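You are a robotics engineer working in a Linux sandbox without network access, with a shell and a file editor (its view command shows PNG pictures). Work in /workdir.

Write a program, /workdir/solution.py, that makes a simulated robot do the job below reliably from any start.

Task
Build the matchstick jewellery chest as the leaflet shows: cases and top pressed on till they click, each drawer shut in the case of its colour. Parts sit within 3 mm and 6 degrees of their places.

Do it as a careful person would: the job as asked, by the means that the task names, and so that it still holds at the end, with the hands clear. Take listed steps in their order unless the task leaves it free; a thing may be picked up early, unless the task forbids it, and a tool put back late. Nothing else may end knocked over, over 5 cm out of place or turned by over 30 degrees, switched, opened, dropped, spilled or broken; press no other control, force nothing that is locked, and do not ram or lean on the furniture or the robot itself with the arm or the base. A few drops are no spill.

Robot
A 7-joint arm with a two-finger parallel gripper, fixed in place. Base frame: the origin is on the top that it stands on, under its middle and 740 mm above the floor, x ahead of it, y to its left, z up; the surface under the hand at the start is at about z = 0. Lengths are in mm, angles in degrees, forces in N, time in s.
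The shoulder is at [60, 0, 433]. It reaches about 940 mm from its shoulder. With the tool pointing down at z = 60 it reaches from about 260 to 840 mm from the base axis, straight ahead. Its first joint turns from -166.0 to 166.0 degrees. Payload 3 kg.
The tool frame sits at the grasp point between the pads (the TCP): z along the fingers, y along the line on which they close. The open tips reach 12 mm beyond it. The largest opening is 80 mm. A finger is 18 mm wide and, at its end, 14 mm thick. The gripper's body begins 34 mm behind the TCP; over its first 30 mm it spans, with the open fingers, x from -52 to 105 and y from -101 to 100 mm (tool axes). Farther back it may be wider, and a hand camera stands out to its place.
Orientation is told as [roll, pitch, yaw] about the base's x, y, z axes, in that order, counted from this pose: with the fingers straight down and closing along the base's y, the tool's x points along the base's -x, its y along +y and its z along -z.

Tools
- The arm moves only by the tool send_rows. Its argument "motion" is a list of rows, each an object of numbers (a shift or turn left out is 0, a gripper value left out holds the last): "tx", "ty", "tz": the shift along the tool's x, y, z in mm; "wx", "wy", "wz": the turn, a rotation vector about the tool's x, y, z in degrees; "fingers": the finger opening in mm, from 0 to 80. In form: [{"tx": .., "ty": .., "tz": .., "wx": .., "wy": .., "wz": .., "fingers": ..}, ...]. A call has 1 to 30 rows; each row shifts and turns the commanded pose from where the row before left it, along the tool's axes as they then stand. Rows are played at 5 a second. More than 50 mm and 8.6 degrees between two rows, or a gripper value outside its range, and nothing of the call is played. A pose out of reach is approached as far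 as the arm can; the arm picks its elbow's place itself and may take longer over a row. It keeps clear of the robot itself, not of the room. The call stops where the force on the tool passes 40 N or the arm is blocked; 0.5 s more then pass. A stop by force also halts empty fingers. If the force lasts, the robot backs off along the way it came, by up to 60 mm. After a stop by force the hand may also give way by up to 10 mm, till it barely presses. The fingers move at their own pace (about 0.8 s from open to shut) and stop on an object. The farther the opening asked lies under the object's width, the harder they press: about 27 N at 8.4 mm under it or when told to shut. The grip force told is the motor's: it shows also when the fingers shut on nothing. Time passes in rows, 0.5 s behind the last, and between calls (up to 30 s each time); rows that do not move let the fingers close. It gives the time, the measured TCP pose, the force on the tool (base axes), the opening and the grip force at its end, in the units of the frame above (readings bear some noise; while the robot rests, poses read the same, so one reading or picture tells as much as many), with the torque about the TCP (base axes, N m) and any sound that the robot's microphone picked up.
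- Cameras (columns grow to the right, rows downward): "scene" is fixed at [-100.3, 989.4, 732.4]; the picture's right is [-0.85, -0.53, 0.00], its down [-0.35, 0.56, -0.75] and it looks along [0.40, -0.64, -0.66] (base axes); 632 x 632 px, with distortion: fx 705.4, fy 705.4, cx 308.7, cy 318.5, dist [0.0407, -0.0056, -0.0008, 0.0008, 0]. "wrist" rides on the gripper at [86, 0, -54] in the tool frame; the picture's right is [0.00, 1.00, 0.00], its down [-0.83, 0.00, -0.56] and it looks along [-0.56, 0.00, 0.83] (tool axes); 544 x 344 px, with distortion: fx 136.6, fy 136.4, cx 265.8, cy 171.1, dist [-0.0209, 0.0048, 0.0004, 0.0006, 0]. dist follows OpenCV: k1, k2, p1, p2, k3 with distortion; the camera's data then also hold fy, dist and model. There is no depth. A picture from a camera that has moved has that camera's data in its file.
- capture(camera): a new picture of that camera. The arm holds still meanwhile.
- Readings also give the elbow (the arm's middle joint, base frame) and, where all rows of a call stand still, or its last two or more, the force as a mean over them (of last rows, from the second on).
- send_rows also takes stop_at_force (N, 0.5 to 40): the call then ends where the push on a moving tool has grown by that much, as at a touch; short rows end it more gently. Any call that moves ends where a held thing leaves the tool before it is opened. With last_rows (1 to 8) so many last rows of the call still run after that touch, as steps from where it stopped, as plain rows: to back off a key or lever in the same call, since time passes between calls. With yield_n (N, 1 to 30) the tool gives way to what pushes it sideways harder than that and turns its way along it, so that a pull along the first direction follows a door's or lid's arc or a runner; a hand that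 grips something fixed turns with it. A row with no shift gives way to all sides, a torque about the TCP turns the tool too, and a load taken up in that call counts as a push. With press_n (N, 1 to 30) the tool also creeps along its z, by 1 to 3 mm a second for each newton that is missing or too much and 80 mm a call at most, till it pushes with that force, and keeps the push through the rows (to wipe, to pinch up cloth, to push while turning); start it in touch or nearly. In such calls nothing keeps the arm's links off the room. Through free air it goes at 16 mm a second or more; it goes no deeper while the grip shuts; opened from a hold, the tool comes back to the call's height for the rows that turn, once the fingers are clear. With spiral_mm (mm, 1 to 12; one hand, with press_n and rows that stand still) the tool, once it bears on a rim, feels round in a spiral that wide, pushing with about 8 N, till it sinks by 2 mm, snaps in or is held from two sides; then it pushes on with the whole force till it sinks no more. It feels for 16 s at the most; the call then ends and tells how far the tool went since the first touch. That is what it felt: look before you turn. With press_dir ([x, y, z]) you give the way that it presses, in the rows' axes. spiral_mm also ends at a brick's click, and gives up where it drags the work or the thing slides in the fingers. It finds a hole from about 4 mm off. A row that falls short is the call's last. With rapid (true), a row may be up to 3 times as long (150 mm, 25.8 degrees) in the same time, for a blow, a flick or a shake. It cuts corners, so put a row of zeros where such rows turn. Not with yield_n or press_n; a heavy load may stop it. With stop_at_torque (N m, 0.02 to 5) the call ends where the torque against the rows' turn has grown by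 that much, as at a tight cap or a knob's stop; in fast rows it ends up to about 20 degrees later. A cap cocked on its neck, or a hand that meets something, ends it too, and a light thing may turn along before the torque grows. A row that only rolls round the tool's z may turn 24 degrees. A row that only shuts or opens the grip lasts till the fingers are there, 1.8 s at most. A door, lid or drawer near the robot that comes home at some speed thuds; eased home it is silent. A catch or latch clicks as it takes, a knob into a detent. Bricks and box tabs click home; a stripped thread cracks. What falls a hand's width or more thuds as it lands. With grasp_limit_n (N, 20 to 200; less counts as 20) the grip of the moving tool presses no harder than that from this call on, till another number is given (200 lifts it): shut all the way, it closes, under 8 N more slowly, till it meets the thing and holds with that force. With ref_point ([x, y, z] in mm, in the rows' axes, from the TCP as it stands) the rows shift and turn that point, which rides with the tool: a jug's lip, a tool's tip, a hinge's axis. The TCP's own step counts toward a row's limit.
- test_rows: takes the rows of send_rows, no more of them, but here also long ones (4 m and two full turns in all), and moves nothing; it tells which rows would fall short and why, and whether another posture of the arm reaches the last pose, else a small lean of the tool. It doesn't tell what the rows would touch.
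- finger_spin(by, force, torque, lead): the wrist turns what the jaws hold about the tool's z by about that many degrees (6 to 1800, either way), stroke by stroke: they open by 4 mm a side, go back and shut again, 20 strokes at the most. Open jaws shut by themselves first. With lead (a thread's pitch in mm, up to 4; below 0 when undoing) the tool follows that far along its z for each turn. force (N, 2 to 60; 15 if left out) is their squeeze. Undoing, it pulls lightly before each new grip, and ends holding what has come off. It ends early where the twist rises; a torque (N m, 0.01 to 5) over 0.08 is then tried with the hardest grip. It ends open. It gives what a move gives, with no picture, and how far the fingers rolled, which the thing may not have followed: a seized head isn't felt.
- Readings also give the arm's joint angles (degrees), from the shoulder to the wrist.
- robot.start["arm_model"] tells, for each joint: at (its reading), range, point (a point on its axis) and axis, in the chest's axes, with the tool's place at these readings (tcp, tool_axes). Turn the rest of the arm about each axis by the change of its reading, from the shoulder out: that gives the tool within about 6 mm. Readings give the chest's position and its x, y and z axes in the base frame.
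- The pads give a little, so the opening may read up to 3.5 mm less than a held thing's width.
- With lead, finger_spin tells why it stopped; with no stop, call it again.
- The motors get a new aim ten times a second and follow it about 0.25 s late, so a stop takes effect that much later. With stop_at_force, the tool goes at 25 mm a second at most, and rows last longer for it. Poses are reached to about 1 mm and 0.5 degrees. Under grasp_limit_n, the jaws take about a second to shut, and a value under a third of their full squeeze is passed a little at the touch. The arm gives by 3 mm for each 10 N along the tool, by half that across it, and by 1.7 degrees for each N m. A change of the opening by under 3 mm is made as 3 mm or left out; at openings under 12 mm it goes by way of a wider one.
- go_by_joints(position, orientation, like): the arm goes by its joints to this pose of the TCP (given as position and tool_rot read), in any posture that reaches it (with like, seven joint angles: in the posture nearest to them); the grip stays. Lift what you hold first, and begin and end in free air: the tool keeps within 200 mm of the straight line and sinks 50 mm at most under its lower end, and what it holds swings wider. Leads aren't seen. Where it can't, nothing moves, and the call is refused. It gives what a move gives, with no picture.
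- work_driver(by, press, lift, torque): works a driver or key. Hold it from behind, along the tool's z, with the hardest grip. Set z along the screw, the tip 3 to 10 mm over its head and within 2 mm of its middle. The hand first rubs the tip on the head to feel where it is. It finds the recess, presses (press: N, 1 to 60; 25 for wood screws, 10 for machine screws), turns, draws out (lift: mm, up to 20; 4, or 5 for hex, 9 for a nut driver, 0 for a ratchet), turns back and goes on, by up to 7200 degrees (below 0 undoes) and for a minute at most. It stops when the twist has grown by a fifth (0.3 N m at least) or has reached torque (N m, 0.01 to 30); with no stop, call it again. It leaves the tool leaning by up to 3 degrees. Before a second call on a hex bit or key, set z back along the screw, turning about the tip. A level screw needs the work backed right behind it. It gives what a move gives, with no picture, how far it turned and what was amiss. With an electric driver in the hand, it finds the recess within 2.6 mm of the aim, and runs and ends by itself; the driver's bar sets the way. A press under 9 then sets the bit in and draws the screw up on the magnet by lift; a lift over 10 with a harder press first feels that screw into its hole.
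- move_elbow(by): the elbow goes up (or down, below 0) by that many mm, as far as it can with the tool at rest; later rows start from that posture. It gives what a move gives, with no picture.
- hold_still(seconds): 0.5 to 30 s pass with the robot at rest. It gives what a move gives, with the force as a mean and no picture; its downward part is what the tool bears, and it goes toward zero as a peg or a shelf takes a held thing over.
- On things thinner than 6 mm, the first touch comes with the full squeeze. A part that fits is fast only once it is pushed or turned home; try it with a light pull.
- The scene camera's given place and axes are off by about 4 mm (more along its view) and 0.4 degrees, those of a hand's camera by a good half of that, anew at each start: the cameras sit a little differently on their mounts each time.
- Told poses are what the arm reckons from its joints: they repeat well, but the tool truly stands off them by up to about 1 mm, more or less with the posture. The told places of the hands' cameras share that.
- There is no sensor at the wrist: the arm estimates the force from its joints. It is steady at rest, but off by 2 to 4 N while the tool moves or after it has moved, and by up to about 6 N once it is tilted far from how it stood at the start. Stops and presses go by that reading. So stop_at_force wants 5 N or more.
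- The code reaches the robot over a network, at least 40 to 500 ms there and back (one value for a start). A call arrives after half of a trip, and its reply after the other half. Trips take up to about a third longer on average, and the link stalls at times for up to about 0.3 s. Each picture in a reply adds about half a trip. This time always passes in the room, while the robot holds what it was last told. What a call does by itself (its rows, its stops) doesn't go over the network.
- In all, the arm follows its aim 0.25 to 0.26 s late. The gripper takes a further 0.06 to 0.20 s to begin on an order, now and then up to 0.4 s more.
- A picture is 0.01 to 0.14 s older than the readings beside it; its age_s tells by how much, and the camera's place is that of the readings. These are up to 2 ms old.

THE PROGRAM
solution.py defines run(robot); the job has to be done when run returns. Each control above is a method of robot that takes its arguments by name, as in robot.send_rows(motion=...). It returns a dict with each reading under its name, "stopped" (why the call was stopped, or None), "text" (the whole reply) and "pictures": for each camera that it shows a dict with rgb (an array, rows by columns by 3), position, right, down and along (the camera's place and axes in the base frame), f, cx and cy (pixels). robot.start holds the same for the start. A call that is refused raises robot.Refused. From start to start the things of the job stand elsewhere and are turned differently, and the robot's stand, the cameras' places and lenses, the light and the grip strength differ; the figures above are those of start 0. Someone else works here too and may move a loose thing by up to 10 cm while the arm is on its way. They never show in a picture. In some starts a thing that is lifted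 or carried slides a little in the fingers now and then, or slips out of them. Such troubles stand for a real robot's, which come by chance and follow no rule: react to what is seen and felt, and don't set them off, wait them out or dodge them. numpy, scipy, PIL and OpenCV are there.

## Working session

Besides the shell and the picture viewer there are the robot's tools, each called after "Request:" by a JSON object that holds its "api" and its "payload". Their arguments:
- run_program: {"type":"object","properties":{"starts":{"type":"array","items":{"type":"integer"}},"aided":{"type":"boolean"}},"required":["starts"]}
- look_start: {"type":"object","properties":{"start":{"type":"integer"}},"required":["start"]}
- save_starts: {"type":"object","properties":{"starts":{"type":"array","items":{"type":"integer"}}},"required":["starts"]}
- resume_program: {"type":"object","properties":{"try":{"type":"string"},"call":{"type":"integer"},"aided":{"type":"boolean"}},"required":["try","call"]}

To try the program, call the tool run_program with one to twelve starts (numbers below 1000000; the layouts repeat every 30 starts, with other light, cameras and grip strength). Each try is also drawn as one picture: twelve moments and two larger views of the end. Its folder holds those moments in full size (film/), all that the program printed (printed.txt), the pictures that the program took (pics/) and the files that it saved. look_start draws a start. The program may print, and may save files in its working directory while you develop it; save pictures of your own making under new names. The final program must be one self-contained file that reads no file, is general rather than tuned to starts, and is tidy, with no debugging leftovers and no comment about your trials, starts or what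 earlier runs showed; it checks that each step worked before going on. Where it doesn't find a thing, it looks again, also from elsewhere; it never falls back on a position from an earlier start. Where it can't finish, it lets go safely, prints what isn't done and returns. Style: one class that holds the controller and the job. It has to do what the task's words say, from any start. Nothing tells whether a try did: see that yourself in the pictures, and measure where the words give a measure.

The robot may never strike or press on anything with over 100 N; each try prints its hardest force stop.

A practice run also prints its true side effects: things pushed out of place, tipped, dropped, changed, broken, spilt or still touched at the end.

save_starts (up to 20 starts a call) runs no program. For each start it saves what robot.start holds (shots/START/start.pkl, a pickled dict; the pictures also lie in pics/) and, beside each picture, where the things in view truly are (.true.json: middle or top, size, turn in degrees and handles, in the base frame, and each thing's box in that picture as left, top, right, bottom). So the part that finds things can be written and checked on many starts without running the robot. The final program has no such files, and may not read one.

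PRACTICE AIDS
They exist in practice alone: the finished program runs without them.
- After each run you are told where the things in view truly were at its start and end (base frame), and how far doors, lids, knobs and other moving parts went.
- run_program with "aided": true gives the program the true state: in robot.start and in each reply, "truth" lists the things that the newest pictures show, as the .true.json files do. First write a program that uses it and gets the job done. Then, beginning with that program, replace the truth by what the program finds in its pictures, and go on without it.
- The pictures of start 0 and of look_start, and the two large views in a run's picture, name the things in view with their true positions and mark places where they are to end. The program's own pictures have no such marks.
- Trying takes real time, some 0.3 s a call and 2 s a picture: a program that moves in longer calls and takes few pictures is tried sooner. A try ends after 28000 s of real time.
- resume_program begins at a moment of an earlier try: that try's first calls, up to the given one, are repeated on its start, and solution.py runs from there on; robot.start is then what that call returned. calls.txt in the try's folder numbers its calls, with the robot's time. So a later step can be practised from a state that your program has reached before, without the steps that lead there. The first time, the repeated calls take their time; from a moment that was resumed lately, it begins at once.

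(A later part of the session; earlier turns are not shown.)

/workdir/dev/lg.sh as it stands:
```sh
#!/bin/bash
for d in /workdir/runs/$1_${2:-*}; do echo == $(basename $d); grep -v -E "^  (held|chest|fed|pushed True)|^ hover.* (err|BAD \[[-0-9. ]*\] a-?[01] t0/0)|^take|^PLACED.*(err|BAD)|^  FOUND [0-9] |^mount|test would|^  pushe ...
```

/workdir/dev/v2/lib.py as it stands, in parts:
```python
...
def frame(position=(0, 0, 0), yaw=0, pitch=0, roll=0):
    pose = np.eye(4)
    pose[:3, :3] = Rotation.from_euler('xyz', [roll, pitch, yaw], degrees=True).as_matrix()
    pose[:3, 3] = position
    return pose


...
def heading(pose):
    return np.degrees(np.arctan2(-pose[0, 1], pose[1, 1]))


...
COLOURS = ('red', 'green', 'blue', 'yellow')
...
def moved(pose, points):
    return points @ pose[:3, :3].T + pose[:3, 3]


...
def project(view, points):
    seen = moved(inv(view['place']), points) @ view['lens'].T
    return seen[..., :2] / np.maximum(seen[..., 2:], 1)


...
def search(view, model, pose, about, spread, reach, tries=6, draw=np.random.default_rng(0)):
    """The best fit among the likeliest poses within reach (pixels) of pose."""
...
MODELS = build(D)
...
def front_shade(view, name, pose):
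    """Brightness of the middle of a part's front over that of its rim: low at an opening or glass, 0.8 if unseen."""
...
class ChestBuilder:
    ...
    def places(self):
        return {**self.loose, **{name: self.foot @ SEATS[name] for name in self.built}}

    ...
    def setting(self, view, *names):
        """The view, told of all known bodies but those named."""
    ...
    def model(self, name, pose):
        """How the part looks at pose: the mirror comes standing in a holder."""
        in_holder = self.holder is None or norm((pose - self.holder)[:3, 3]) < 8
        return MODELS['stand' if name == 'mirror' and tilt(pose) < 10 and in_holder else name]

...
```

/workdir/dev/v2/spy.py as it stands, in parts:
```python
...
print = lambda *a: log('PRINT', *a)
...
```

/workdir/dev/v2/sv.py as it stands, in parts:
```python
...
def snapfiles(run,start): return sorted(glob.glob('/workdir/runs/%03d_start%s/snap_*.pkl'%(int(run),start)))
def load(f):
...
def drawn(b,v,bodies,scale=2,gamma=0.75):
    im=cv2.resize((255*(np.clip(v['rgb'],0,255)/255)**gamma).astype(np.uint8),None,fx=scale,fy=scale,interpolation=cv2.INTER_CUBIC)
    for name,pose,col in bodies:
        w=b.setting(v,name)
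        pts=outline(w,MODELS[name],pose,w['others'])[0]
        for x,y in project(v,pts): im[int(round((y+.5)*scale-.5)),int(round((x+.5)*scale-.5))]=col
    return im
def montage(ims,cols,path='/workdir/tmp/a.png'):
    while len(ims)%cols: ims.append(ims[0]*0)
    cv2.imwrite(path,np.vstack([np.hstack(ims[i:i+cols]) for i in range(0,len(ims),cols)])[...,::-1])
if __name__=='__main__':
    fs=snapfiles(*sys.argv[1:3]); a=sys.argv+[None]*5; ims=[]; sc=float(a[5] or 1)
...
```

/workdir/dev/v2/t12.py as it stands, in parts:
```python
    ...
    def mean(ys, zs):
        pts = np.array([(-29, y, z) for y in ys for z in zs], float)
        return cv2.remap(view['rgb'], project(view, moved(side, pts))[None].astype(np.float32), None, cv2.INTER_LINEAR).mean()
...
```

Request:
{"api": "run_program", "payload": {"starts": [210,203,212,213], "aided": true}}

```text
start 210: the program ran to its end; ended at 505 s after 266 calls; force stops 2, the hardest at 40 N; side effects: none; picture: runs/035_start210/film.png
truly, at the start (base frame, mm): red little drawer middle [328.0, 180.0, 36.0], turned -90.0 degrees; green little drawer middle [228.0, 280.0, 36.0], turned -90.0 degrees; blue little drawer middle [228.0, 180.0, 36.0], turned -90.0 degrees; yellow little drawer middle [328.0, 280.0, 36.0], turned -90.0 degrees; little mirror middle [429.0, 425.0, 60.0], turned -90.0 degrees; ring cone middle [425.0, 175.0, 45.0], turned -90.0 degrees; ring cone middle [425.0, 120.0, 45.0], turned -90.0 degrees; red drawer case middle [237.0, 705.0, 44.0], turned -90.0 degrees; green drawer case middle [367.0, 585.0, 44.0], turned -90.0 degrees; blue drawer case middle [237.0, 585.0, 44.0], turned -90.0 degrees; yellow drawer case middle [367.0, 705.0, 44.0], turned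 -90.0 degrees; chest top middle [425.0, 265.0, 40.0], turned -90.0 degrees; chest foot middle [287.0, 425.0, 36.0], turned -90.0 degrees; drawer work board middle [317.0, 425.0, 19.0], turned -90.0 degrees
truly, at the end (base frame, mm): red little drawer middle [328.0, 180.0, 36.0], turned -90.0 degrees; green little drawer middle [228.0, 280.0, 36.0], turned -90.0 degrees; blue little drawer middle [228.0, 180.0, 36.0], turned -90.0 degrees; yellow little drawer middle [328.0, 280.0, 36.0], turned -90.0 degrees; little mirror middle [429.0, 425.0, 60.0], turned -90.0 degrees; ring cone middle [425.0, 175.0, 45.0], turned -90.0 degrees; ring cone middle [425.0, 120.0, 45.0], turned -90.0 degrees; red drawer case middle [287.0, 425.0, 58.0], turned -90.0 degrees; green drawer case middle [287.0, 425.0, 88.0], turned -90.0 degrees; blue drawer case middle [278.0, 425.0, 120.0], turned 180.0 degrees; yellow drawer case middle [367.0, 705.0, 44.0], turned -90.0 degrees; chest top middle [425.0, 265.0, 40.0], turned -90.0 degrees; chest foot middle [287.0, 425.0, 36.0], turned -90.0 degrees; drawer work board middle [317.0, 425.0, 19.0], turned -90.0 degrees; jewellery chest leaflet middle [589.0, 406.0, 133.0], turned -88.0 degrees

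start 203: the program ran to its end; ended at 1074 s after 751 calls; force stops 0; side effects: none; picture: runs/035_start203/film.png
truly, at the start (base frame, mm): red little drawer middle [278.0, 180.0, 36.0], turned -90.0 degrees; green little drawer middle [178.0, 280.0, 36.0], turned -90.0 degrees; blue little drawer middle [178.0, 180.0, 36.0], turned -90.0 degrees; yellow little drawer middle [278.0, 280.0, 36.0], turned -90.0 degrees; little mirror middle [379.0, 425.0, 60.0], turned -90.0 degrees; ring cone middle [375.0, 175.0, 45.0], turned -90.0 degrees; ring cone middle [375.0, 120.0, 45.0], turned -90.0 degrees; red drawer case middle [187.0, 705.0, 44.0], turned -90.0 degrees; green drawer case middle [317.0, 585.0, 44.0], turned -90.0 degrees; blue drawer case middle [187.0, 585.0, 44.0], turned -90.0 degrees; yellow drawer case middle [317.0, 705.0, 44.0], turned -90.0 degrees; chest top middle [375.0, 265.0, 40.0], turned -90.0 degrees; chest foot middle [237.0, 425.0, 36.0], turned -90.0 degrees; drawer work board middle [267.0, 425.0, 19.0], turned -90.0 degrees
truly, at the end (base frame, mm): red little drawer middle [229.0, 425.0, 58.0], turned -90.0 degrees; green little drawer middle [229.0, 424.0, 88.0], turned -90.0 degrees; blue little drawer middle [178.0, 180.0, 36.0], turned -90.0 degrees; yellow little drawer middle [278.0, 280.0, 36.0], turned -90.0 degrees; little mirror middle [379.0, 425.0, 60.0], turned -90.0 degrees; ring cone middle [375.0, 175.0, 45.0], turned -90.0 degrees; ring cone middle [375.0, 120.0, 45.0], turned -90.0 degrees; red drawer case middle [237.0, 425.0, 58.0], turned -90.0 degrees; green drawer case middle [237.0, 425.0, 88.0], turned -90.0 degrees; blue drawer case middle [237.0, 425.0, 118.0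], turned -90.0 degrees; yellow drawer case middle [237.0, 425.0, 148.0], turned -90.0 degrees; chest top middle [237.0, 425.0, 174.0], turned -90.0 degrees; chest foot middle [237.0, 425.0, 36.0], turned -90.0 degrees; drawer work board middle [267.0, 425.0, 19.0], turned -90.0 degrees; jewellery chest leaflet middle [540.0, 458.0, 133.0], turned -87.0 degrees

start 212: the program ran to its end; ended at 1618 s after 734 calls; force stops 0; side effects: none; picture: runs/035_start212/film.png
truly, at the start (base frame, mm): red little drawer middle [328.0, 230.0, 36.0], turned -90.0 degrees; green little drawer middle [228.0, 330.0, 36.0], turned -90.0 degrees; blue little drawer middle [228.0, 230.0, 36.0], turned -90.0 degrees; yellow little drawer middle [328.0, 330.0, 36.0], turned -90.0 degrees; little mirror middle [429.0, 475.0, 60.0], turned -90.0 degrees; ring cone middle [425.0, 225.0, 45.0], turned -90.0 degrees; ring cone middle [425.0, 170.0, 45.0], turned -90.0 degrees; red drawer case middle [237.0, 755.0, 44.0], turned -90.0 degrees; green drawer case middle [367.0, 635.0, 44.0], turned -90.0 degrees; blue drawer case middle [237.0, 635.0, 44.0], turned -90.0 degrees; yellow drawer case middle [367.0, 755.0, 44.0], turned -90.0 degrees; chest top middle [425.0, 315.0, 40.0], turned -90.0 degrees; chest foot middle [287.0, 475.0, 36.0], turned -90.0 degrees; drawer work board middle [317.0, 475.0, 19.0], turned -90.0 degrees
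truly, at the end (base frame, mm): red little drawer middle [328.0, 230.0, 36.0], turned -90.0 degrees; green little drawer middle [228.0, 330.0, 36.0], turned -90.0 degrees; blue little drawer middle [228.0, 230.0, 36.0], turned -90.0 degrees; yellow little drawer middle [328.0, 330.0, 36.0], turned -90.0 degrees; little mirror middle [429.0, 475.0, 60.0], turned -90.0 degrees; ring cone middle [425.0, 225.0, 45.0], turned -90.0 degrees; ring cone middle [425.0, 170.0, 45.0], turned -90.0 degrees; red drawer case middle [287.0, 475.0, 58.0], turned -91.0 degrees; green drawer case middle [287.0, 475.0, 88.0], turned -90.0 degrees; blue drawer case middle [179.0, 626.0, 44.0], turned -178.0 degrees; yellow drawer case middle [367.0, 755.0, 44.0], turned -90.0 degrees; chest top middle [425.0, 315.0, 40.0], turned -90.0 degrees

start 213: the program ran to its end; ended at 273 s after 178 calls; force stops 0; side effects: none; picture: runs/035_start213/film.png
truly, at the start (base frame, mm): red little drawer middle [328.0, 180.0, 36.0], turned -90.0 degrees; green little drawer middle [228.0, 280.0, 36.0], turned -90.0 degrees; blue little drawer middle [228.0, 180.0, 36.0], turned -90.0 degrees; yellow little drawer middle [328.0, 280.0, 36.0], turned -90.0 degrees; little mirror middle [429.0, 425.0, 60.0], turned -90.0 degrees; ring cone middle [425.0, 175.0, 45.0], turned -90.0 degrees; ring cone middle [425.0, 120.0, 45.0], turned -90.0 degrees; red drawer case middle [237.0, 705.0, 44.0], turned -90.0 degrees; green drawer case middle [367.0, 585.0, 44.0], turned -90.0 degrees; blue drawer case middle [237.0, 585.0, 44.0], turned -90.0 degrees; yellow drawer case middle [367.0, 705.0, 44.0], turned -90.0 degrees; chest top middle [425.0, 265.0, 40.0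], turned -90.0 degrees; chest foot middle [287.0, 425.0, 36.0], turned -90.0 degrees; drawer work board middle [317.0, 425.0, 19.0], turned -90.0 degrees; jewellery chest leaflet middle [591.0, 347.0, 133.0], turned -90.0 degrees
truly, at the end (base frame, mm): red little drawer middle [328.0, 180.0, 36.0], turned -90.0 degrees; green little drawer middle [228.0, 280.0, 36.0], turned -90.0 degrees; blue little drawer middle [228.0, 180.0, 36.0], turned -90.0 degrees; little mirror middle [429.0, 425.0, 60.0], turned -90.0 degrees; red drawer case middle [287.0, 425.0, 58.0], turned -90.0 degrees; green drawer case middle [287.0, 425.0, 88.0], turned -90.0 degrees; blue drawer case middle [273.0, 613.0, 44.0], turned 92.0 degrees; yellow drawer case middle [367.0, 705.0, 44.0], turned -90.0 degrees; chest top middle [425.0, 265.0, 40.0], turned -90.0 degrees; chest foot middle [287.0, 425.0, 36.0], turned -90.0 degrees; drawer work board middle [317.0, 425.0, 19.0], turned -90.0 degrees; jewellery chest leaflet middle [591.0, 347.0, 133.0], turned -90.0 degrees
```

```bash
cd /workdir/dev/v2; ../lg.sh 035 "" 45
```

```text
== 035_start203
  FOUND 13 right cone [ 138.6 -304.8   -0.    -0.    -0.  -131. ] err [ 0.7 -0.1 -1. ] a0 t0/0 1.37 0s
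DROP red case 5/16 [-18.4 124.7  81.2] #73
PRINT Trying again, as dropped.
  FOUND 15 red case [ -35.5  267.1   33.3 -123.2  131.2    0. ] BAD [-0.4  0.7 -1.2] a-90 t180/180 1.29 4s
  looked 1 0.95 True [([-35.0, 266.0, 17.0], 180)]
 hover 16 red case 0.86/0.25 BAD [-0.4 -0.2  0. ] a-90 t180/180
 hover 18 red case 0.00/0.31 BAD [-0.1  0.2 -0.6] a-83 t90/90
  travel False 4.4s [ 0.3  0.  69.4] [65. 70.  6. 60. 41. 76. 49.]
PRINT Trying again, as no way to the seat of the red case.
  SLID 19 [0.5 0.1 5.6 1.3] 0.6/0.16 12.0/0.31 12.8/0.32 BAD [ 0.9 -0.1  4.9] a90 t1/0
 hover 20 red case 1.18/0.25 BAD [-0.2 -0.2 -0.4] a-180 t0/0
 hover 21 red case 1.25/0.28 BAD [-0.2 -0.2 -0.6] a-90 t0/0
 hover 23 red case 1.16/0.45 BAD [-0.2 -0.6 -0.2] a90 t0/0
 hover 24 red case 1.19/0.27 BAD [-0.2 -0.4 -0.3] a-180 t0/0
 hover 25 red case 1.23/0.29 BAD [-0.3  0.2 -0.6] a-90 t0/0
 hover 27 red case 1.20/0.42 BAD [-0.4 -0.3 -0.2] a90 t0/0
PRINT Trying again, as no way to take the red case.
 hover 28 red case 1.16/0.26 BAD [-0.6 -0.2 -0.2] a-180 t0/0
 hover 29 red case 1.24/0.29 BAD [-0.1  0.2 -0.5] a-90 t0/0
 hover 31 red case 1.17/0.43 BAD [-0.2 -0.5 -0.2] a91 t0/0
 hover 32 red case 1.17/0.26 BAD [-0.3  0.  -0.3] a-179 t0/0
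 hover 33 red case 1.24/0.29 BAD [-0.4  0.3 -0.5] a-90 t0/0
 hover 35 red case 1.15/0.42 BAD [-0.2 -0.5 -0.2] a91 t0/0
PRINT Trying again, as no way to take the red case.
 hover 36 red case 1.20/0.28 BAD [-0.4  0.2 -0.3] a-180 t0/0
 hover 37 red case 1.18/0.28 BAD [-0.2  0.6 -0.4] a-90 t0/0
 hover 39 red case 1.15/0.41 BAD [-0.1 -0.4 -0.2] a91 t0/0
 hover 40 red case 1.19/0.27 BAD [-0.4 -0.2 -0.3] a180 t0/0
 hover 41 red case 1.24/0.30 BAD [-0.4  0.2 -0.5] a-90 t0/0
  missing 47 ['blue drawer'] 0s
  missing 51 ['blue drawer'] 0s
DROP blue case 4/11 [-14.2  72.4  99.4] #357
PRINT Trying again, as dropped.
  FOUND 52 blue case [-20.8  98.5   5.4   9.3   1.5  -0.3] BAD [ 0.8 -0.6  4.7] a-2 t9/0 1.18 4s
  looked 1 0.95 True [([-21.0, 96.0, 17.0], 0)]
 hover 53 blue case 0.00/0.30 BAD [-0.5  2.5  4.6] a-0 t9/0
  missing 53 ['blue drawer'] 0s
  SLID 54 [-2.8 -0.  -7.9 10. ] 9.6/0.26 31.9/0.52 31.7/0.52 err [-0.1 -0.  -0.5] a0 t10/9
  missing 54 ['blue drawer'] 0s
  missing 55 ['blue drawer'] 0s
  missing 59 ['blue drawer'] 0s
  missing 63 ['blue drawer'] 0s
  missing 67 ['blue drawer'] 1s
  missing 68 ['blue drawer'] 0s
  missing 69 ['blue drawer'] 0s
== 035_start210
DROP red case 9/17 [19.2 82.9 55.7] #46
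PRINT Trying again, as dropped.
  GONE 8 green case BAD [-10.9  -4.3  -0.4] a-6 t0/0
  looked 1 0.95 True [([32.0, 124.0, 30.0], 90)]
  #60 124s send_rows [318.8, 552.6, 72.2] [-1.1, 0.9, -0.5] 66.4 ["stopped in row 9: the force on the tool changed by as much as was asked; the comman
PRINT Trying again, as the arm was stopped on its way.
  FOUND 10 red case [ 14.6 117.   29.  -19.9  88.4  19.9] err [-2.1 -0.1 -0.7] a-0 t90/90 1.25 3s
  looked 1 0.95 True [([32.0, 124.0, 30.0], 90)]
 hover 11 red case 1.03/0.36 BAD [-3.4 -0.7 -0.7] a-1 t90/90
  FOUND 11 green case [ 90.3 165.    0.4   0.    0.    6. ] err [-1.9 -0.1 -0.4] a0 t0/0 1.02 1s
 hover 12 red case 1.08/0.40 BAD [-2.9 -0.2 -0.5] a-1 t90/90
DROP green case 4/12 [53.5 56.  72.4] #120
PRINT Trying again, as dropped.
  FOUND 17 green case [  52.9   95.9   46.7   94.7 -103.3   62. ] BAD [-7.1  1.2 19. ] a90 t126/0 0.98 4s
  looked 1 0.95 True [([63.0, 81.0, 18.0], 0)]
 hover 18 green case 0.00/0.13 BAD [-7.1  1.2 19. ] a90 t126/0
  SLID 19 [ 3.3 -0.  -5.  -7.1] -4.2/0.09 0.4/0.16 0.6/0.16 BAD [-16.4   3.4  11. ] a90 t97/39
  #143 280s send_rows [225.5, 696.0, 72.1] [-0.2, -1.6, 4.4] 56.8 ['stops so far: 1, the hardest at 40 N', 'stopped in row 7: the force on the tool pa
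PRINT Trying again, as the arm was stopped on its way.
  #145 284s send_rows [225.9, 695.8, 91.6] [0.9, -0.2, -0.4] 56.8 ['stops so far: 1, the hardest at 40 N']
  #147 286s send_rows [226.2, 695.2, 107.7] [0.4, -1.6, 0.9] 56.8 ['stops so far: 1, the hardest at 40 N']
  SLID 20 [ 3.7  0.  -0.6  0.8] -5.2/0.07 6.5/0.25 6.8/0.25 BAD [-19.4   3.3   4.6] a93 t89/39
  #150 291s send_rows [229.6, 696.9, 72.4] [0.5, -7.4, 15.4] 56.8 ['stops so far: 1, the hardest at 40 N']
  #151 294s send_rows [230.3, 698.0, 71.7] [0.9, -13.5, 35.8] 56.8 ['stops so far: 1, the hardest at 40 N']
  #152 296s send_rows [230.1, 699.0, 71.9] [0.7, -1.2, 0.2] 66.7 ['stops so far: 1, the hardest at 40 N']
  #153 298s send_rows [230.2, 695.7, 89.9] [0.7, -1.1, 0.0] 66.7 ['stops so far: 1, the hardest at 40 N']
  #155 303s send_rows [231.0, 695.7, 107.2] [-0.4, 0.0, -1.0] 66.7 ['stops so far: 1, the hardest at 40 N']
  #157 306s send_rows [230.5, 695.7, 107.1] [-0.5, 0.6, -0.1] 66.7 ['stops so far: 1, the hardest at 40 N']
 hover 21 green case 0.00/0.05 False
  FOUND 21 green case [ -41.5  265.2    0.3   -0.    -0.  -111. ] BAD [-2.1  0.6 -0.5] a-180 t0/0 1.26 0s
  #161 312s send_rows [243.0, 691.1, 79.8] [-0.8, -0.3, -0.6] 66.7 ['stops so far: 1, the hardest at 40 N']
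  #162 313s send_rows [242.9, 691.1, 79.7] [-0.9, -0.2, -0.4] 66.7 ['stops so far: 1, the hardest at 40 N']
 hover 22 green case 1.06/0.20 BAD [-2.6 -0.1 -0.2] a-90 t0/0
  GONE 22 blue case err [-2.1 -0.  -0.3] a0 t0/0
  missing 22 ['blue case'] 0s
  #166 322s send_rows [242.4, 690.7, 80.1] [-0.2, -0.6, 0.1] 66.7 ['stops so far: 1, the hardest at 40 N']
  #167 324s send_rows [243.0, 690.4, 79.9] [-0.3, -0.4, 0.2] 66.7 ['stops so far: 1, the hardest at 40 N']
  #169 327s send_rows [243.0, 690.6, 79.5] [-0.3, 0.3, -1.1] 66.7 ['stops so far: 1, the hardest at 40 N']
  missing 23 ['blue case'] 0s
  #173 333s send_rows [242.8, 689.7, 81.5] [-0.3, -1.1, 0.1] 66.7 ['stops so far: 1, the hardest at 40 N']
  #174 334s send_rows [242.8, 689.8, 81.5] [-0.2, -0.7, 0.1] 66.7 ['stops so far: 1, the hardest at 40 N']
  FOUND 24 blue case [-49.7 160.7   0.3   0.    0.   -0.1] err [-1.9  1.  -0.4] a0 t0/0 1.11 0s
  #177 338s send_rows [243.8, 690.3, 80.5] [-0.7, -0.1, 0.6] 66.7 ['stops so far: 1, the hardest at 40 N']
  #178 341s send_rows [243.3, 689.8, 51.0] [-0.4, -1.8, 0.6] 66.7 ['stops so far: 1, the hardest at 40 N']
  #179 342s send_rows [243.3, 690.0, 47.8] [0.6, -1.2, 0.0] 66.7 ['stops so far: 1, the hardest at 40 N']
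== 035_start212
  FOUND 10 left cone [ 138.3 -250.4    0.     0.     0.   -16.7] err [ 0.4  0.1 -0.9] a0 t0/0 1.42 0s
  FOUND 12 right cone [ 138.1 -306.2   -0.    -0.    -0.  -141.4] err [ 0.1 -0.7 -0.9] a0 t0/0 1.39 0s
  #67 158s send_rows [241.3, 704.4, 104.9] [-0.5, -0.3, -1.1] 0.0 ['stopped in row 4: the held thing left the tool; the commanded pose is now the meas
PRINT Trying again, as the red case slipped out of the fingers.
  FOUND 14 red case [-51.1 273.6  35.3 178.7  -1.8  18.4] BAD [ 2.5 -1.1  1.2] a180 t168/0 1.19 3s
  looked 1 0.95 True [([-50.0, 275.0, 17.0], 0)]
PRINT Trying again, as no way to take the red case.
  FOUND 15 red case [-49.3 274.3   0.2   0.    0.  179.5] BAD [ 0.7 -0.2 -0.3] a-179 t0/0 1.35 2s
  looked 1 0.95 True [([-50.0, 275.0, 17.0], 0)]
 hover 16 red case 1.14/0.30 BAD [ 1.2 -0.2  0. ] a-90 t0/0
  SLID 23 [ -0.7   0.  -16.1   0.8] -5.5/0.09 25.6/0.48 26.6/0.50 err [ 0.3  0.2 -0.7] a-1 t1/0
DROP blue case 8/13 [ -4.8  17.8 100. ] #171
PRINT Trying again, as dropped.
  missing 27 ['blue case'] 5s
  missing 28 ['blue case'] 4s
  missing 29 ['blue case'] 4s
  missing 30 ['blue case'] 8s
  missing 31 ['blue case'] 4s
  missing 32 ['blue case'] 3s
  missing 33 ['blue case'] 4s
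  missing 34 ['blue case'] 3s
  missing 35 ['blue case'] 4s
  missing 36 ['blue case'] 4s
  missing 37 ['blue case'] 3s
  missing 38 ['blue case'] 4s
  missing 39 ['blue case'] 3s
  looked 13 0.95 False [([-19.0, 135.0, 17.0], 180)]
  FOUND 40 blue case [ -17.8  117.8   43.4   10.6 -165.3  -40.5] BAD [-1.9 -9.2 11.1] a-176 t151/180 1.10 4s
  looked 1 0.8 True [([-19.0, 135.0, 17.0], 180)]
 hover 41 blue case 0.00/0.39 BAD [-1.6  0.5 11.1] a-178 t151/180
 hover 42 blue case 0.00/0.49 BAD [-1.7  0.7 11. ] a-178 t151/180
  SLID 43 [ 0.2 -0.1  2.3  1.6] 0.6/0.17 2.4/0.24 2.3/0.24 BAD [-0.7 -7.8  9.7] a177 t92/118
  SLID 44 [-0.8  0.3 -2.1 -2.3] -1.9/0.08 4.4/0.32 4.6/0.33 BAD [ 9.4 -1.1  7.7] a-1 t88/116
 hover 45 blue case 0.00/0.19 False
  missing 45 ['blue case'] 0s
  missing 46 ['blue case'] 6s
  missing 47 ['blue case'] 3s
  missing 48 ['blue case'] 5s
  missing 49 ['blue case'] 6s
  missing 50 ['blue case'] 3s
  missing 51 ['blue case'] 4s
  missing 52 ['blue case'] 4s
  missing 53 ['blue case'] 3s
  missing 54 ['blue case'] 4s
  missing 55 ['blue case'] 4s
== 035_start213
DROP green case 3/11 [32.1 51.2 72.7] #76
PRINT Trying again, as dropped.
  FOUND 12 green case [ 55.2 102.2  -0.    0.    0.    0.1] err [-0.7  0.9  0. ] a0 t0/0 1.42 3s
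  looked 1 0.95 True [([56.0, 101.0, 17.0], 0)]
DROP blue case 8/12 [ -0.3  -0.1 100.8] #131
PRINT Trying again, as dropped.
  FOUND 18 blue case [ -13.7  187.9   33.2 -129.1  125.4    0. ] BAD [-1.7  1.5 -0.8] a-90 t180/180 1.43 4s
  looked 1 0.95 True [([-12.0, 186.0, 17.0], 180)]
 hover 19 blue case 0.00/0.64 BAD [-1.5  0.2 -0.3] a-90 t180/180
  travel False 4.5s [-66.3 150.   80.4] [ 66.  69.  13.  59. -21.  83.  -9.]
PRINT Trying again, as no room to put the blue case down.
  travel False 4.3s [-66.3 150.   80.4] [ 66.  66.  13.  61. -21.  84.  -9.]
PRINT Stopped, as no room to put the blue case down. Not done: blue case, yellow case, top, red drawer, green drawer, blue drawer, yellow drawer, mirr
  #176 270s send_rows [272.6, 623.8, 44.3] [2.4, -1.3, 3.4] 57.4 ["stopped in row 14: the force on the tool changed by as much as was asked; the comma
END cpu 56
```

```bash
cd /workdir/dev/v2 && export OMP_NUM_THREADS=1 && cat > crops.py <<'EOF'
"""crops.py 'RUN START K NAME;...' [cols half scale]: crops round the part's true place"""
import sys
from sv import *
TRUE = {'top': 'chest top', 'mirror': 'little mirror', 'left cone': 'ring cone', 'right cone': 'ring cone'}
for c in COLOURS:
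    TRUE[c + ' case'] = c + ' drawer case'; TRUE[c + ' drawer'] = c + ' little drawer'
def crop(run,st,k,name,h=55,sc=3,bodies=()):
    b,v,s=load(snapfiles(run,st)[int(k)]); t=[t for t in s['truth'] if t['name']==TRUE[name]]
    p=np.array(t[0]['centre'] if t else b.places().get(name,b.board)[:3,3])
    x,y=np.clip(project(v,p[None])[0].astype(int),(h,h),(544-h,344-h)); im=drawn(b,v,bodies,sc)[sc*(y-h):sc*(y+h),sc*(x-h):sc*(x+h)].copy()
    cv2.putText(im,'%s/%s %s'%(st,k,t and (t[0]['yaw'],t[0]['tilt'])),(4,14),0,.5,(255,255,0),1); return im
if __name__=='__main__':
    a=sys.argv+[None]*3
    montage([crop(*x.strip().split(' ',3),int(a[3] or 55),int(a[4] or 3)) for x in a[1].split(';')],int(a[2] or 4))
EOF
python crops.py "35 203 15 red case;35 203 16 red case;35 203 18 red case;35 203 22 red case;35 203 23 red case;35 213 19 blue case;35 212 27 blue case;35 210 17 green case" 4 50 3; grep -E "^take|hover" /workdir/runs/035_start203/log.txt | sed -n 1,18p
```

```text
take red case [ 0.  0. 21.] [ -0.3  -0.    0.  125.1] #59 t95
 hover 14 red case 1.23/0.45 err [ 0.2 -0.3 -0.3] a-0 t0/0
take red case [10.   0.  16.9] [266.4 -20.    0.  142.3] #80 t129
 hover 16 red case 0.86/0.25 BAD [-0.4 -0.2  0. ] a-90 t180/180
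take red case [ 0.  0. 29.] [ -0.   50.    0.  112.9] #101 t176
 hover 18 red case 0.00/0.31 BAD [-0.1  0.2 -0.6] a-83 t90/90
take red case [ 0.  0. 21.] [ -0.   -0.    0.  125.9] #135 t217
 hover 20 red case 1.18/0.25 BAD [-0.2 -0.2 -0.4] a-180 t0/0
take red case [ 0.  0. 21.] [90.2 -0.   0.  35.8] #140 t221
 hover 21 red case 1.25/0.28 BAD [-0.2 -0.2 -0.6] a-90 t0/0
take red case [-0.  0. 21.] [180.1  -0.    0.   54.1] #145 t227
 hover 22 red case 1.22/0.29 err [-0.3 -0.  -0.6] a-0 t0/0
take red case [ 0. -0. 21.] [269.9  -0.    0.  143.9] #151 t234
 hover 23 red case 1.16/0.45 BAD [-0.2 -0.6 -0.2] a90 t0/0
take red case [ 0.  0. 21.] [  0.3  -0.    0.  125.7] #157 t240
 hover 24 red case 1.19/0.27 BAD [-0.2 -0.4 -0.3] a-180 t0/0
take red case [ 0.  0. 21.] [90.4 -0.   0.  35.6] #164 t252
 hover 25 red case 1.23/0.29 BAD [-0.3  0.2 -0.6] a-90 t0/0
```

View /workdir/tmp/a.png

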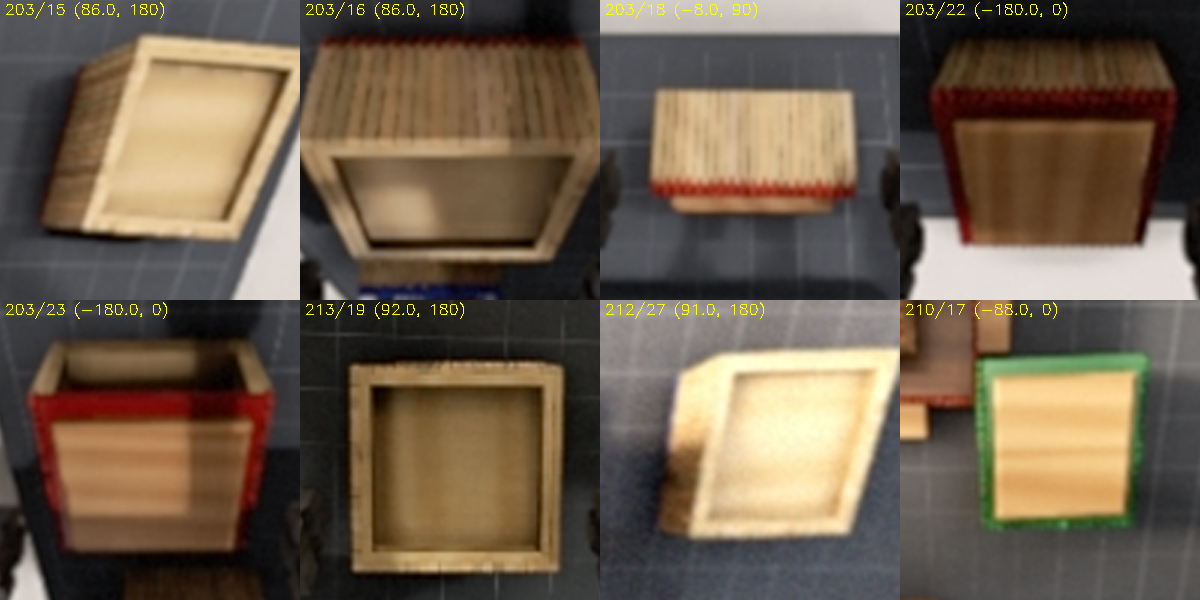

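```bash
cd /workdir/dev/v2 && export OMP_NUM_THREADS=1 && cat > t21.py <<'EOF'
from sv import *
np.set_printoptions(suppress=True,precision=2,linewidth=200)
for k in (14,22,23):
    b,v,s=load(snapfiles(35,203)[k]); name='red case'; pose=b.loose[name]; w=b.setting(v,name); model=MODELS[name]
    level=frame(moved(pose,model['middle']),heading(pose)); pose=search(w,model,pose,level,(3,3,.3,0,0,5),7,2)['pose']
    print(k,[round(float(front_shade(w,name,pose@frame(yaw=y))),2) for y in (0,90,180,270)], moved(inv(pose),v['place'][:3,3]))
    pts=moved(pose,np.array(list(itertools.product([-29],range(-18,19,3),np.arange(1,28,2.)))))
    print(cv2.remap(w['rgb'],project(w,pts)[None].astype(np.float32),None,cv2.INTER_LINEAR).reshape(13,-1,3).mean((0,2)).round())
EOF
python t21.py
```

```text
14 [0.35, 0.8, 0.8, 0.8] [-83.34  -0.54 109.23]
[33. 39. 42. 46. 46. 42. 36. 27. 15.  8.  5.  4.  5. 15.]
22 [2.62, 0.8, 0.8, 0.8] [-82.5   -0.15 109.65]
[ 6. 11. 15. 19. 24. 29. 33. 36. 38. 39. 41. 43. 39. 26.]
23 [0.88, 0.8, 0.8, 0.8] [-82.8    0.89 109.26]
[29. 33. 41. 54. 63. 62. 57. 51. 43. 33. 19.  8.  7. 15.]
```

```bash
cd /workdir/runs && grep -A12 "^DROP blue" 035_start213/log.txt | cut -c1-220; grep -B6 -A1 "travel False" 035_start203/log.txt | cut -c1-220 | head -20; ../dev/lg.sh 035 start203 200 | tail -22
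```

```text
DROP blue case 8/12 [ -0.3  -0.1 100.8] #131
PRINT Trying again, as dropped.
  FOUND 18 blue case [ -13.7  187.9   33.2 -129.1  125.4    0. ] BAD [-1.7  1.5 -0.8] a-90 t180/180 1.43 4s
  looked 1 0.95 True [([-12.0, 186.0, 17.0], 180)]
take blue case [-10.    0.   16.4] [91.7 30.   0.  27.3] #138 t222
 hover 19 blue case 0.00/0.64 BAD [-1.5  0.2 -0.3] a-90 t180/180
  #150 test would fall short: row 7 (row 7: the arm would meet the robot's body; short by 32.0 mm and 11.0 degrees; another posture of the arm reaches the last po
  #151 test would fall short: row 7 (row 7: the arm would meet the robot's body; short by 36.0 mm and 10.0 degrees; another posture of the arm reaches the last po
  #152 test would fall short: row 7 (row 7: the arm would meet the robot's body; short by 9.0 mm and 17.0 degrees; another posture of the arm reaches the last pos
  #153 test would fall short: row 7, 8 (row 7: the arm would meet the robot's body; short by 5.0 mm and 2.0 degrees; another posture of the arm reaches the last p
  #154 test would fall short: row 7, 8 (row 7: the arm would meet the robot's body; short by 2.0 mm and 4.0 degrees; another posture of the arm reaches the last p
  #155 test would fall short: row 7 (row 7: the arm would meet the robot's body; short by 8.0 mm and 11.0 degrees; another posture of the arm reaches the last pos
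  #156 test would fall short: row 7 (row 7: the arm would meet the robot's body; short by 10.0 mm and 16.0 degrees; another posture of the arm reaches the last po
  #119 test would fall short: row 6 (row 6: the arm would meet the robot's body; short by 16.0 mm and 6.0 degrees; another posture of the arm reaches the last pos
  #120 test would fall short: row 7, 8 (row 7: the arm would meet the robot's body; short by 16.0 mm and 8.0 degrees; another posture of the arm reaches the last 
  #121 test would fall short: row 5 (row 5: the arm would meet the robot's body; short by 6.0 mm and 5.0 degrees; another posture of the arm reaches the last pose
  #122 test would fall short: row 6 (row 6: the arm would meet the robot's body; short by 19.0 mm and 7.0 degrees; another posture of the arm reaches the last pos
  #123 test would fall short: row 4 (row 4: the arm would meet the robot's body; short by 16.0 mm and 4.0 degrees; another posture of the arm reaches the last pos
  #124 test would fall short: row 5 (row 5: the arm would meet the robot's body; short by 9.0 mm and 4.0 degrees; another posture of the arm reaches the last pose
  travel False 4.4s [ 0.3  0.  69.4] [65. 70.  6. 60. 41. 76. 49.]
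PRINT Trying again, as no way to the seat of the red case.
--
  #651 test would fall short: row 1 (row 1: the arm would meet the robot's body; short by 24.0 mm and 3.0 degrees; another posture of the arm reaches the last pos
  #652 test would fall short: row 1 (row 1: the arm would meet the robot's body; short by 24.0 mm and 3.0 degrees; another posture of the arm reaches the last pos
  #653 test would fall short: row 1 (row 1: the arm would meet the robot's body; short by 24.0 mm and 3.0 degrees; another posture of the arm reaches the last pos
  #654 test would fall short: row 1 (row 1: the arm would meet the robot's body; short by 24.0 mm and 3.0 degrees; another posture of the arm reaches the last pos
  #655 test would fall short: row 1 (row 1: the arm would meet the robot's body; short by 24.0 mm and 3.0 degrees; another posture of the arm reaches the last pos
  #656 test would fall short: row 1 (row 1: the arm would meet the robot's body; short by 24.0 mm and 3.0 degrees; another posture of the arm reaches the last pos
  travel False 0.1s [-138.2  -48.   104.3] [121.  28. -22. 132. -25.  66. 117.]
take blue drawer [ 9.   0.  15.6] [ 15.6 -40.9 -42.5 132.9] #656 t947
--
  #663 test would fall short: row 1 (row 1: the arm would meet the robot's body; short by 24.0 mm and 3.0 degrees; another posture of the arm reaches the last pos
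  #664 test would fall short: row 1 (row 1: the arm would meet the robot's body; short by 24.0 mm and 3.0 degrees; another posture of the arm reaches the last pos
  travel False 0.1s [-144.1  -46.8  103.6] [121.  28. -22. 132. -25.  66. 117.]
 hover 91 blue drawer 0.00/0.13 False
  missing 91 ['blue drawer'] 0s
  FOUND 92 blue drawer [-121.5 -119.8   12.3   -0.1  -90.    -0.1]  0.96 4s
  looked 1 0.95 True []
PRINT Trying again, as no way to take the blue drawer.
  missing 93 ['blue drawer'] 3s
  missing 94 ['blue drawer'] 3s
  missing 95 ['blue drawer'] 5s
  missing 96 ['blue drawer'] 8s
  missing 97 ['blue drawer'] 4s
  missing 98 ['blue drawer'] 4s
  missing 99 ['blue drawer'] 6s
  FOUND 100 blue drawer [-132.7    4.8   29.4  -28.7 -111.7   18.8] BAD [-79.6 246.   10.4] a-13 t114/0 1.04 3s
  looked 8 0.95 True [([-59.0, -245.0, 9.0], 0)]
 hover 101 blue drawer 0.00/0.06 BAD [-79.6 246.   10.4] a-13 t114/0
  #747 1069s send_rows [90.3, 448.5, 89.0] [0.0, 1.0, 1.4] 54.0 ["out of reach, approached as far as the arm can: row 11 (row 11: the arm would meet t
PRINT Trying again, as the arm was stopped on its way.
  #750 1073s send_rows [90.3, 448.0, 104.8] [-0.5, 0.2, 1.1] 67.0 ['stops so far: 1', "stopped in row 4: the arm was blocked (arm near the robot's bod
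PRINT Stopped, as the arm was stopped on its way. Not done: blue drawer, yellow drawer, mirror, left cone, right cone.
  #751 1074s send_rows [90.4, 448.0, 105.3] [-0.8, 1.5, 0.2] 67.0 ['stops so far: 2', "stopped in row 2: the arm was blocked (arm near the robot's bod
END cpu 201
```

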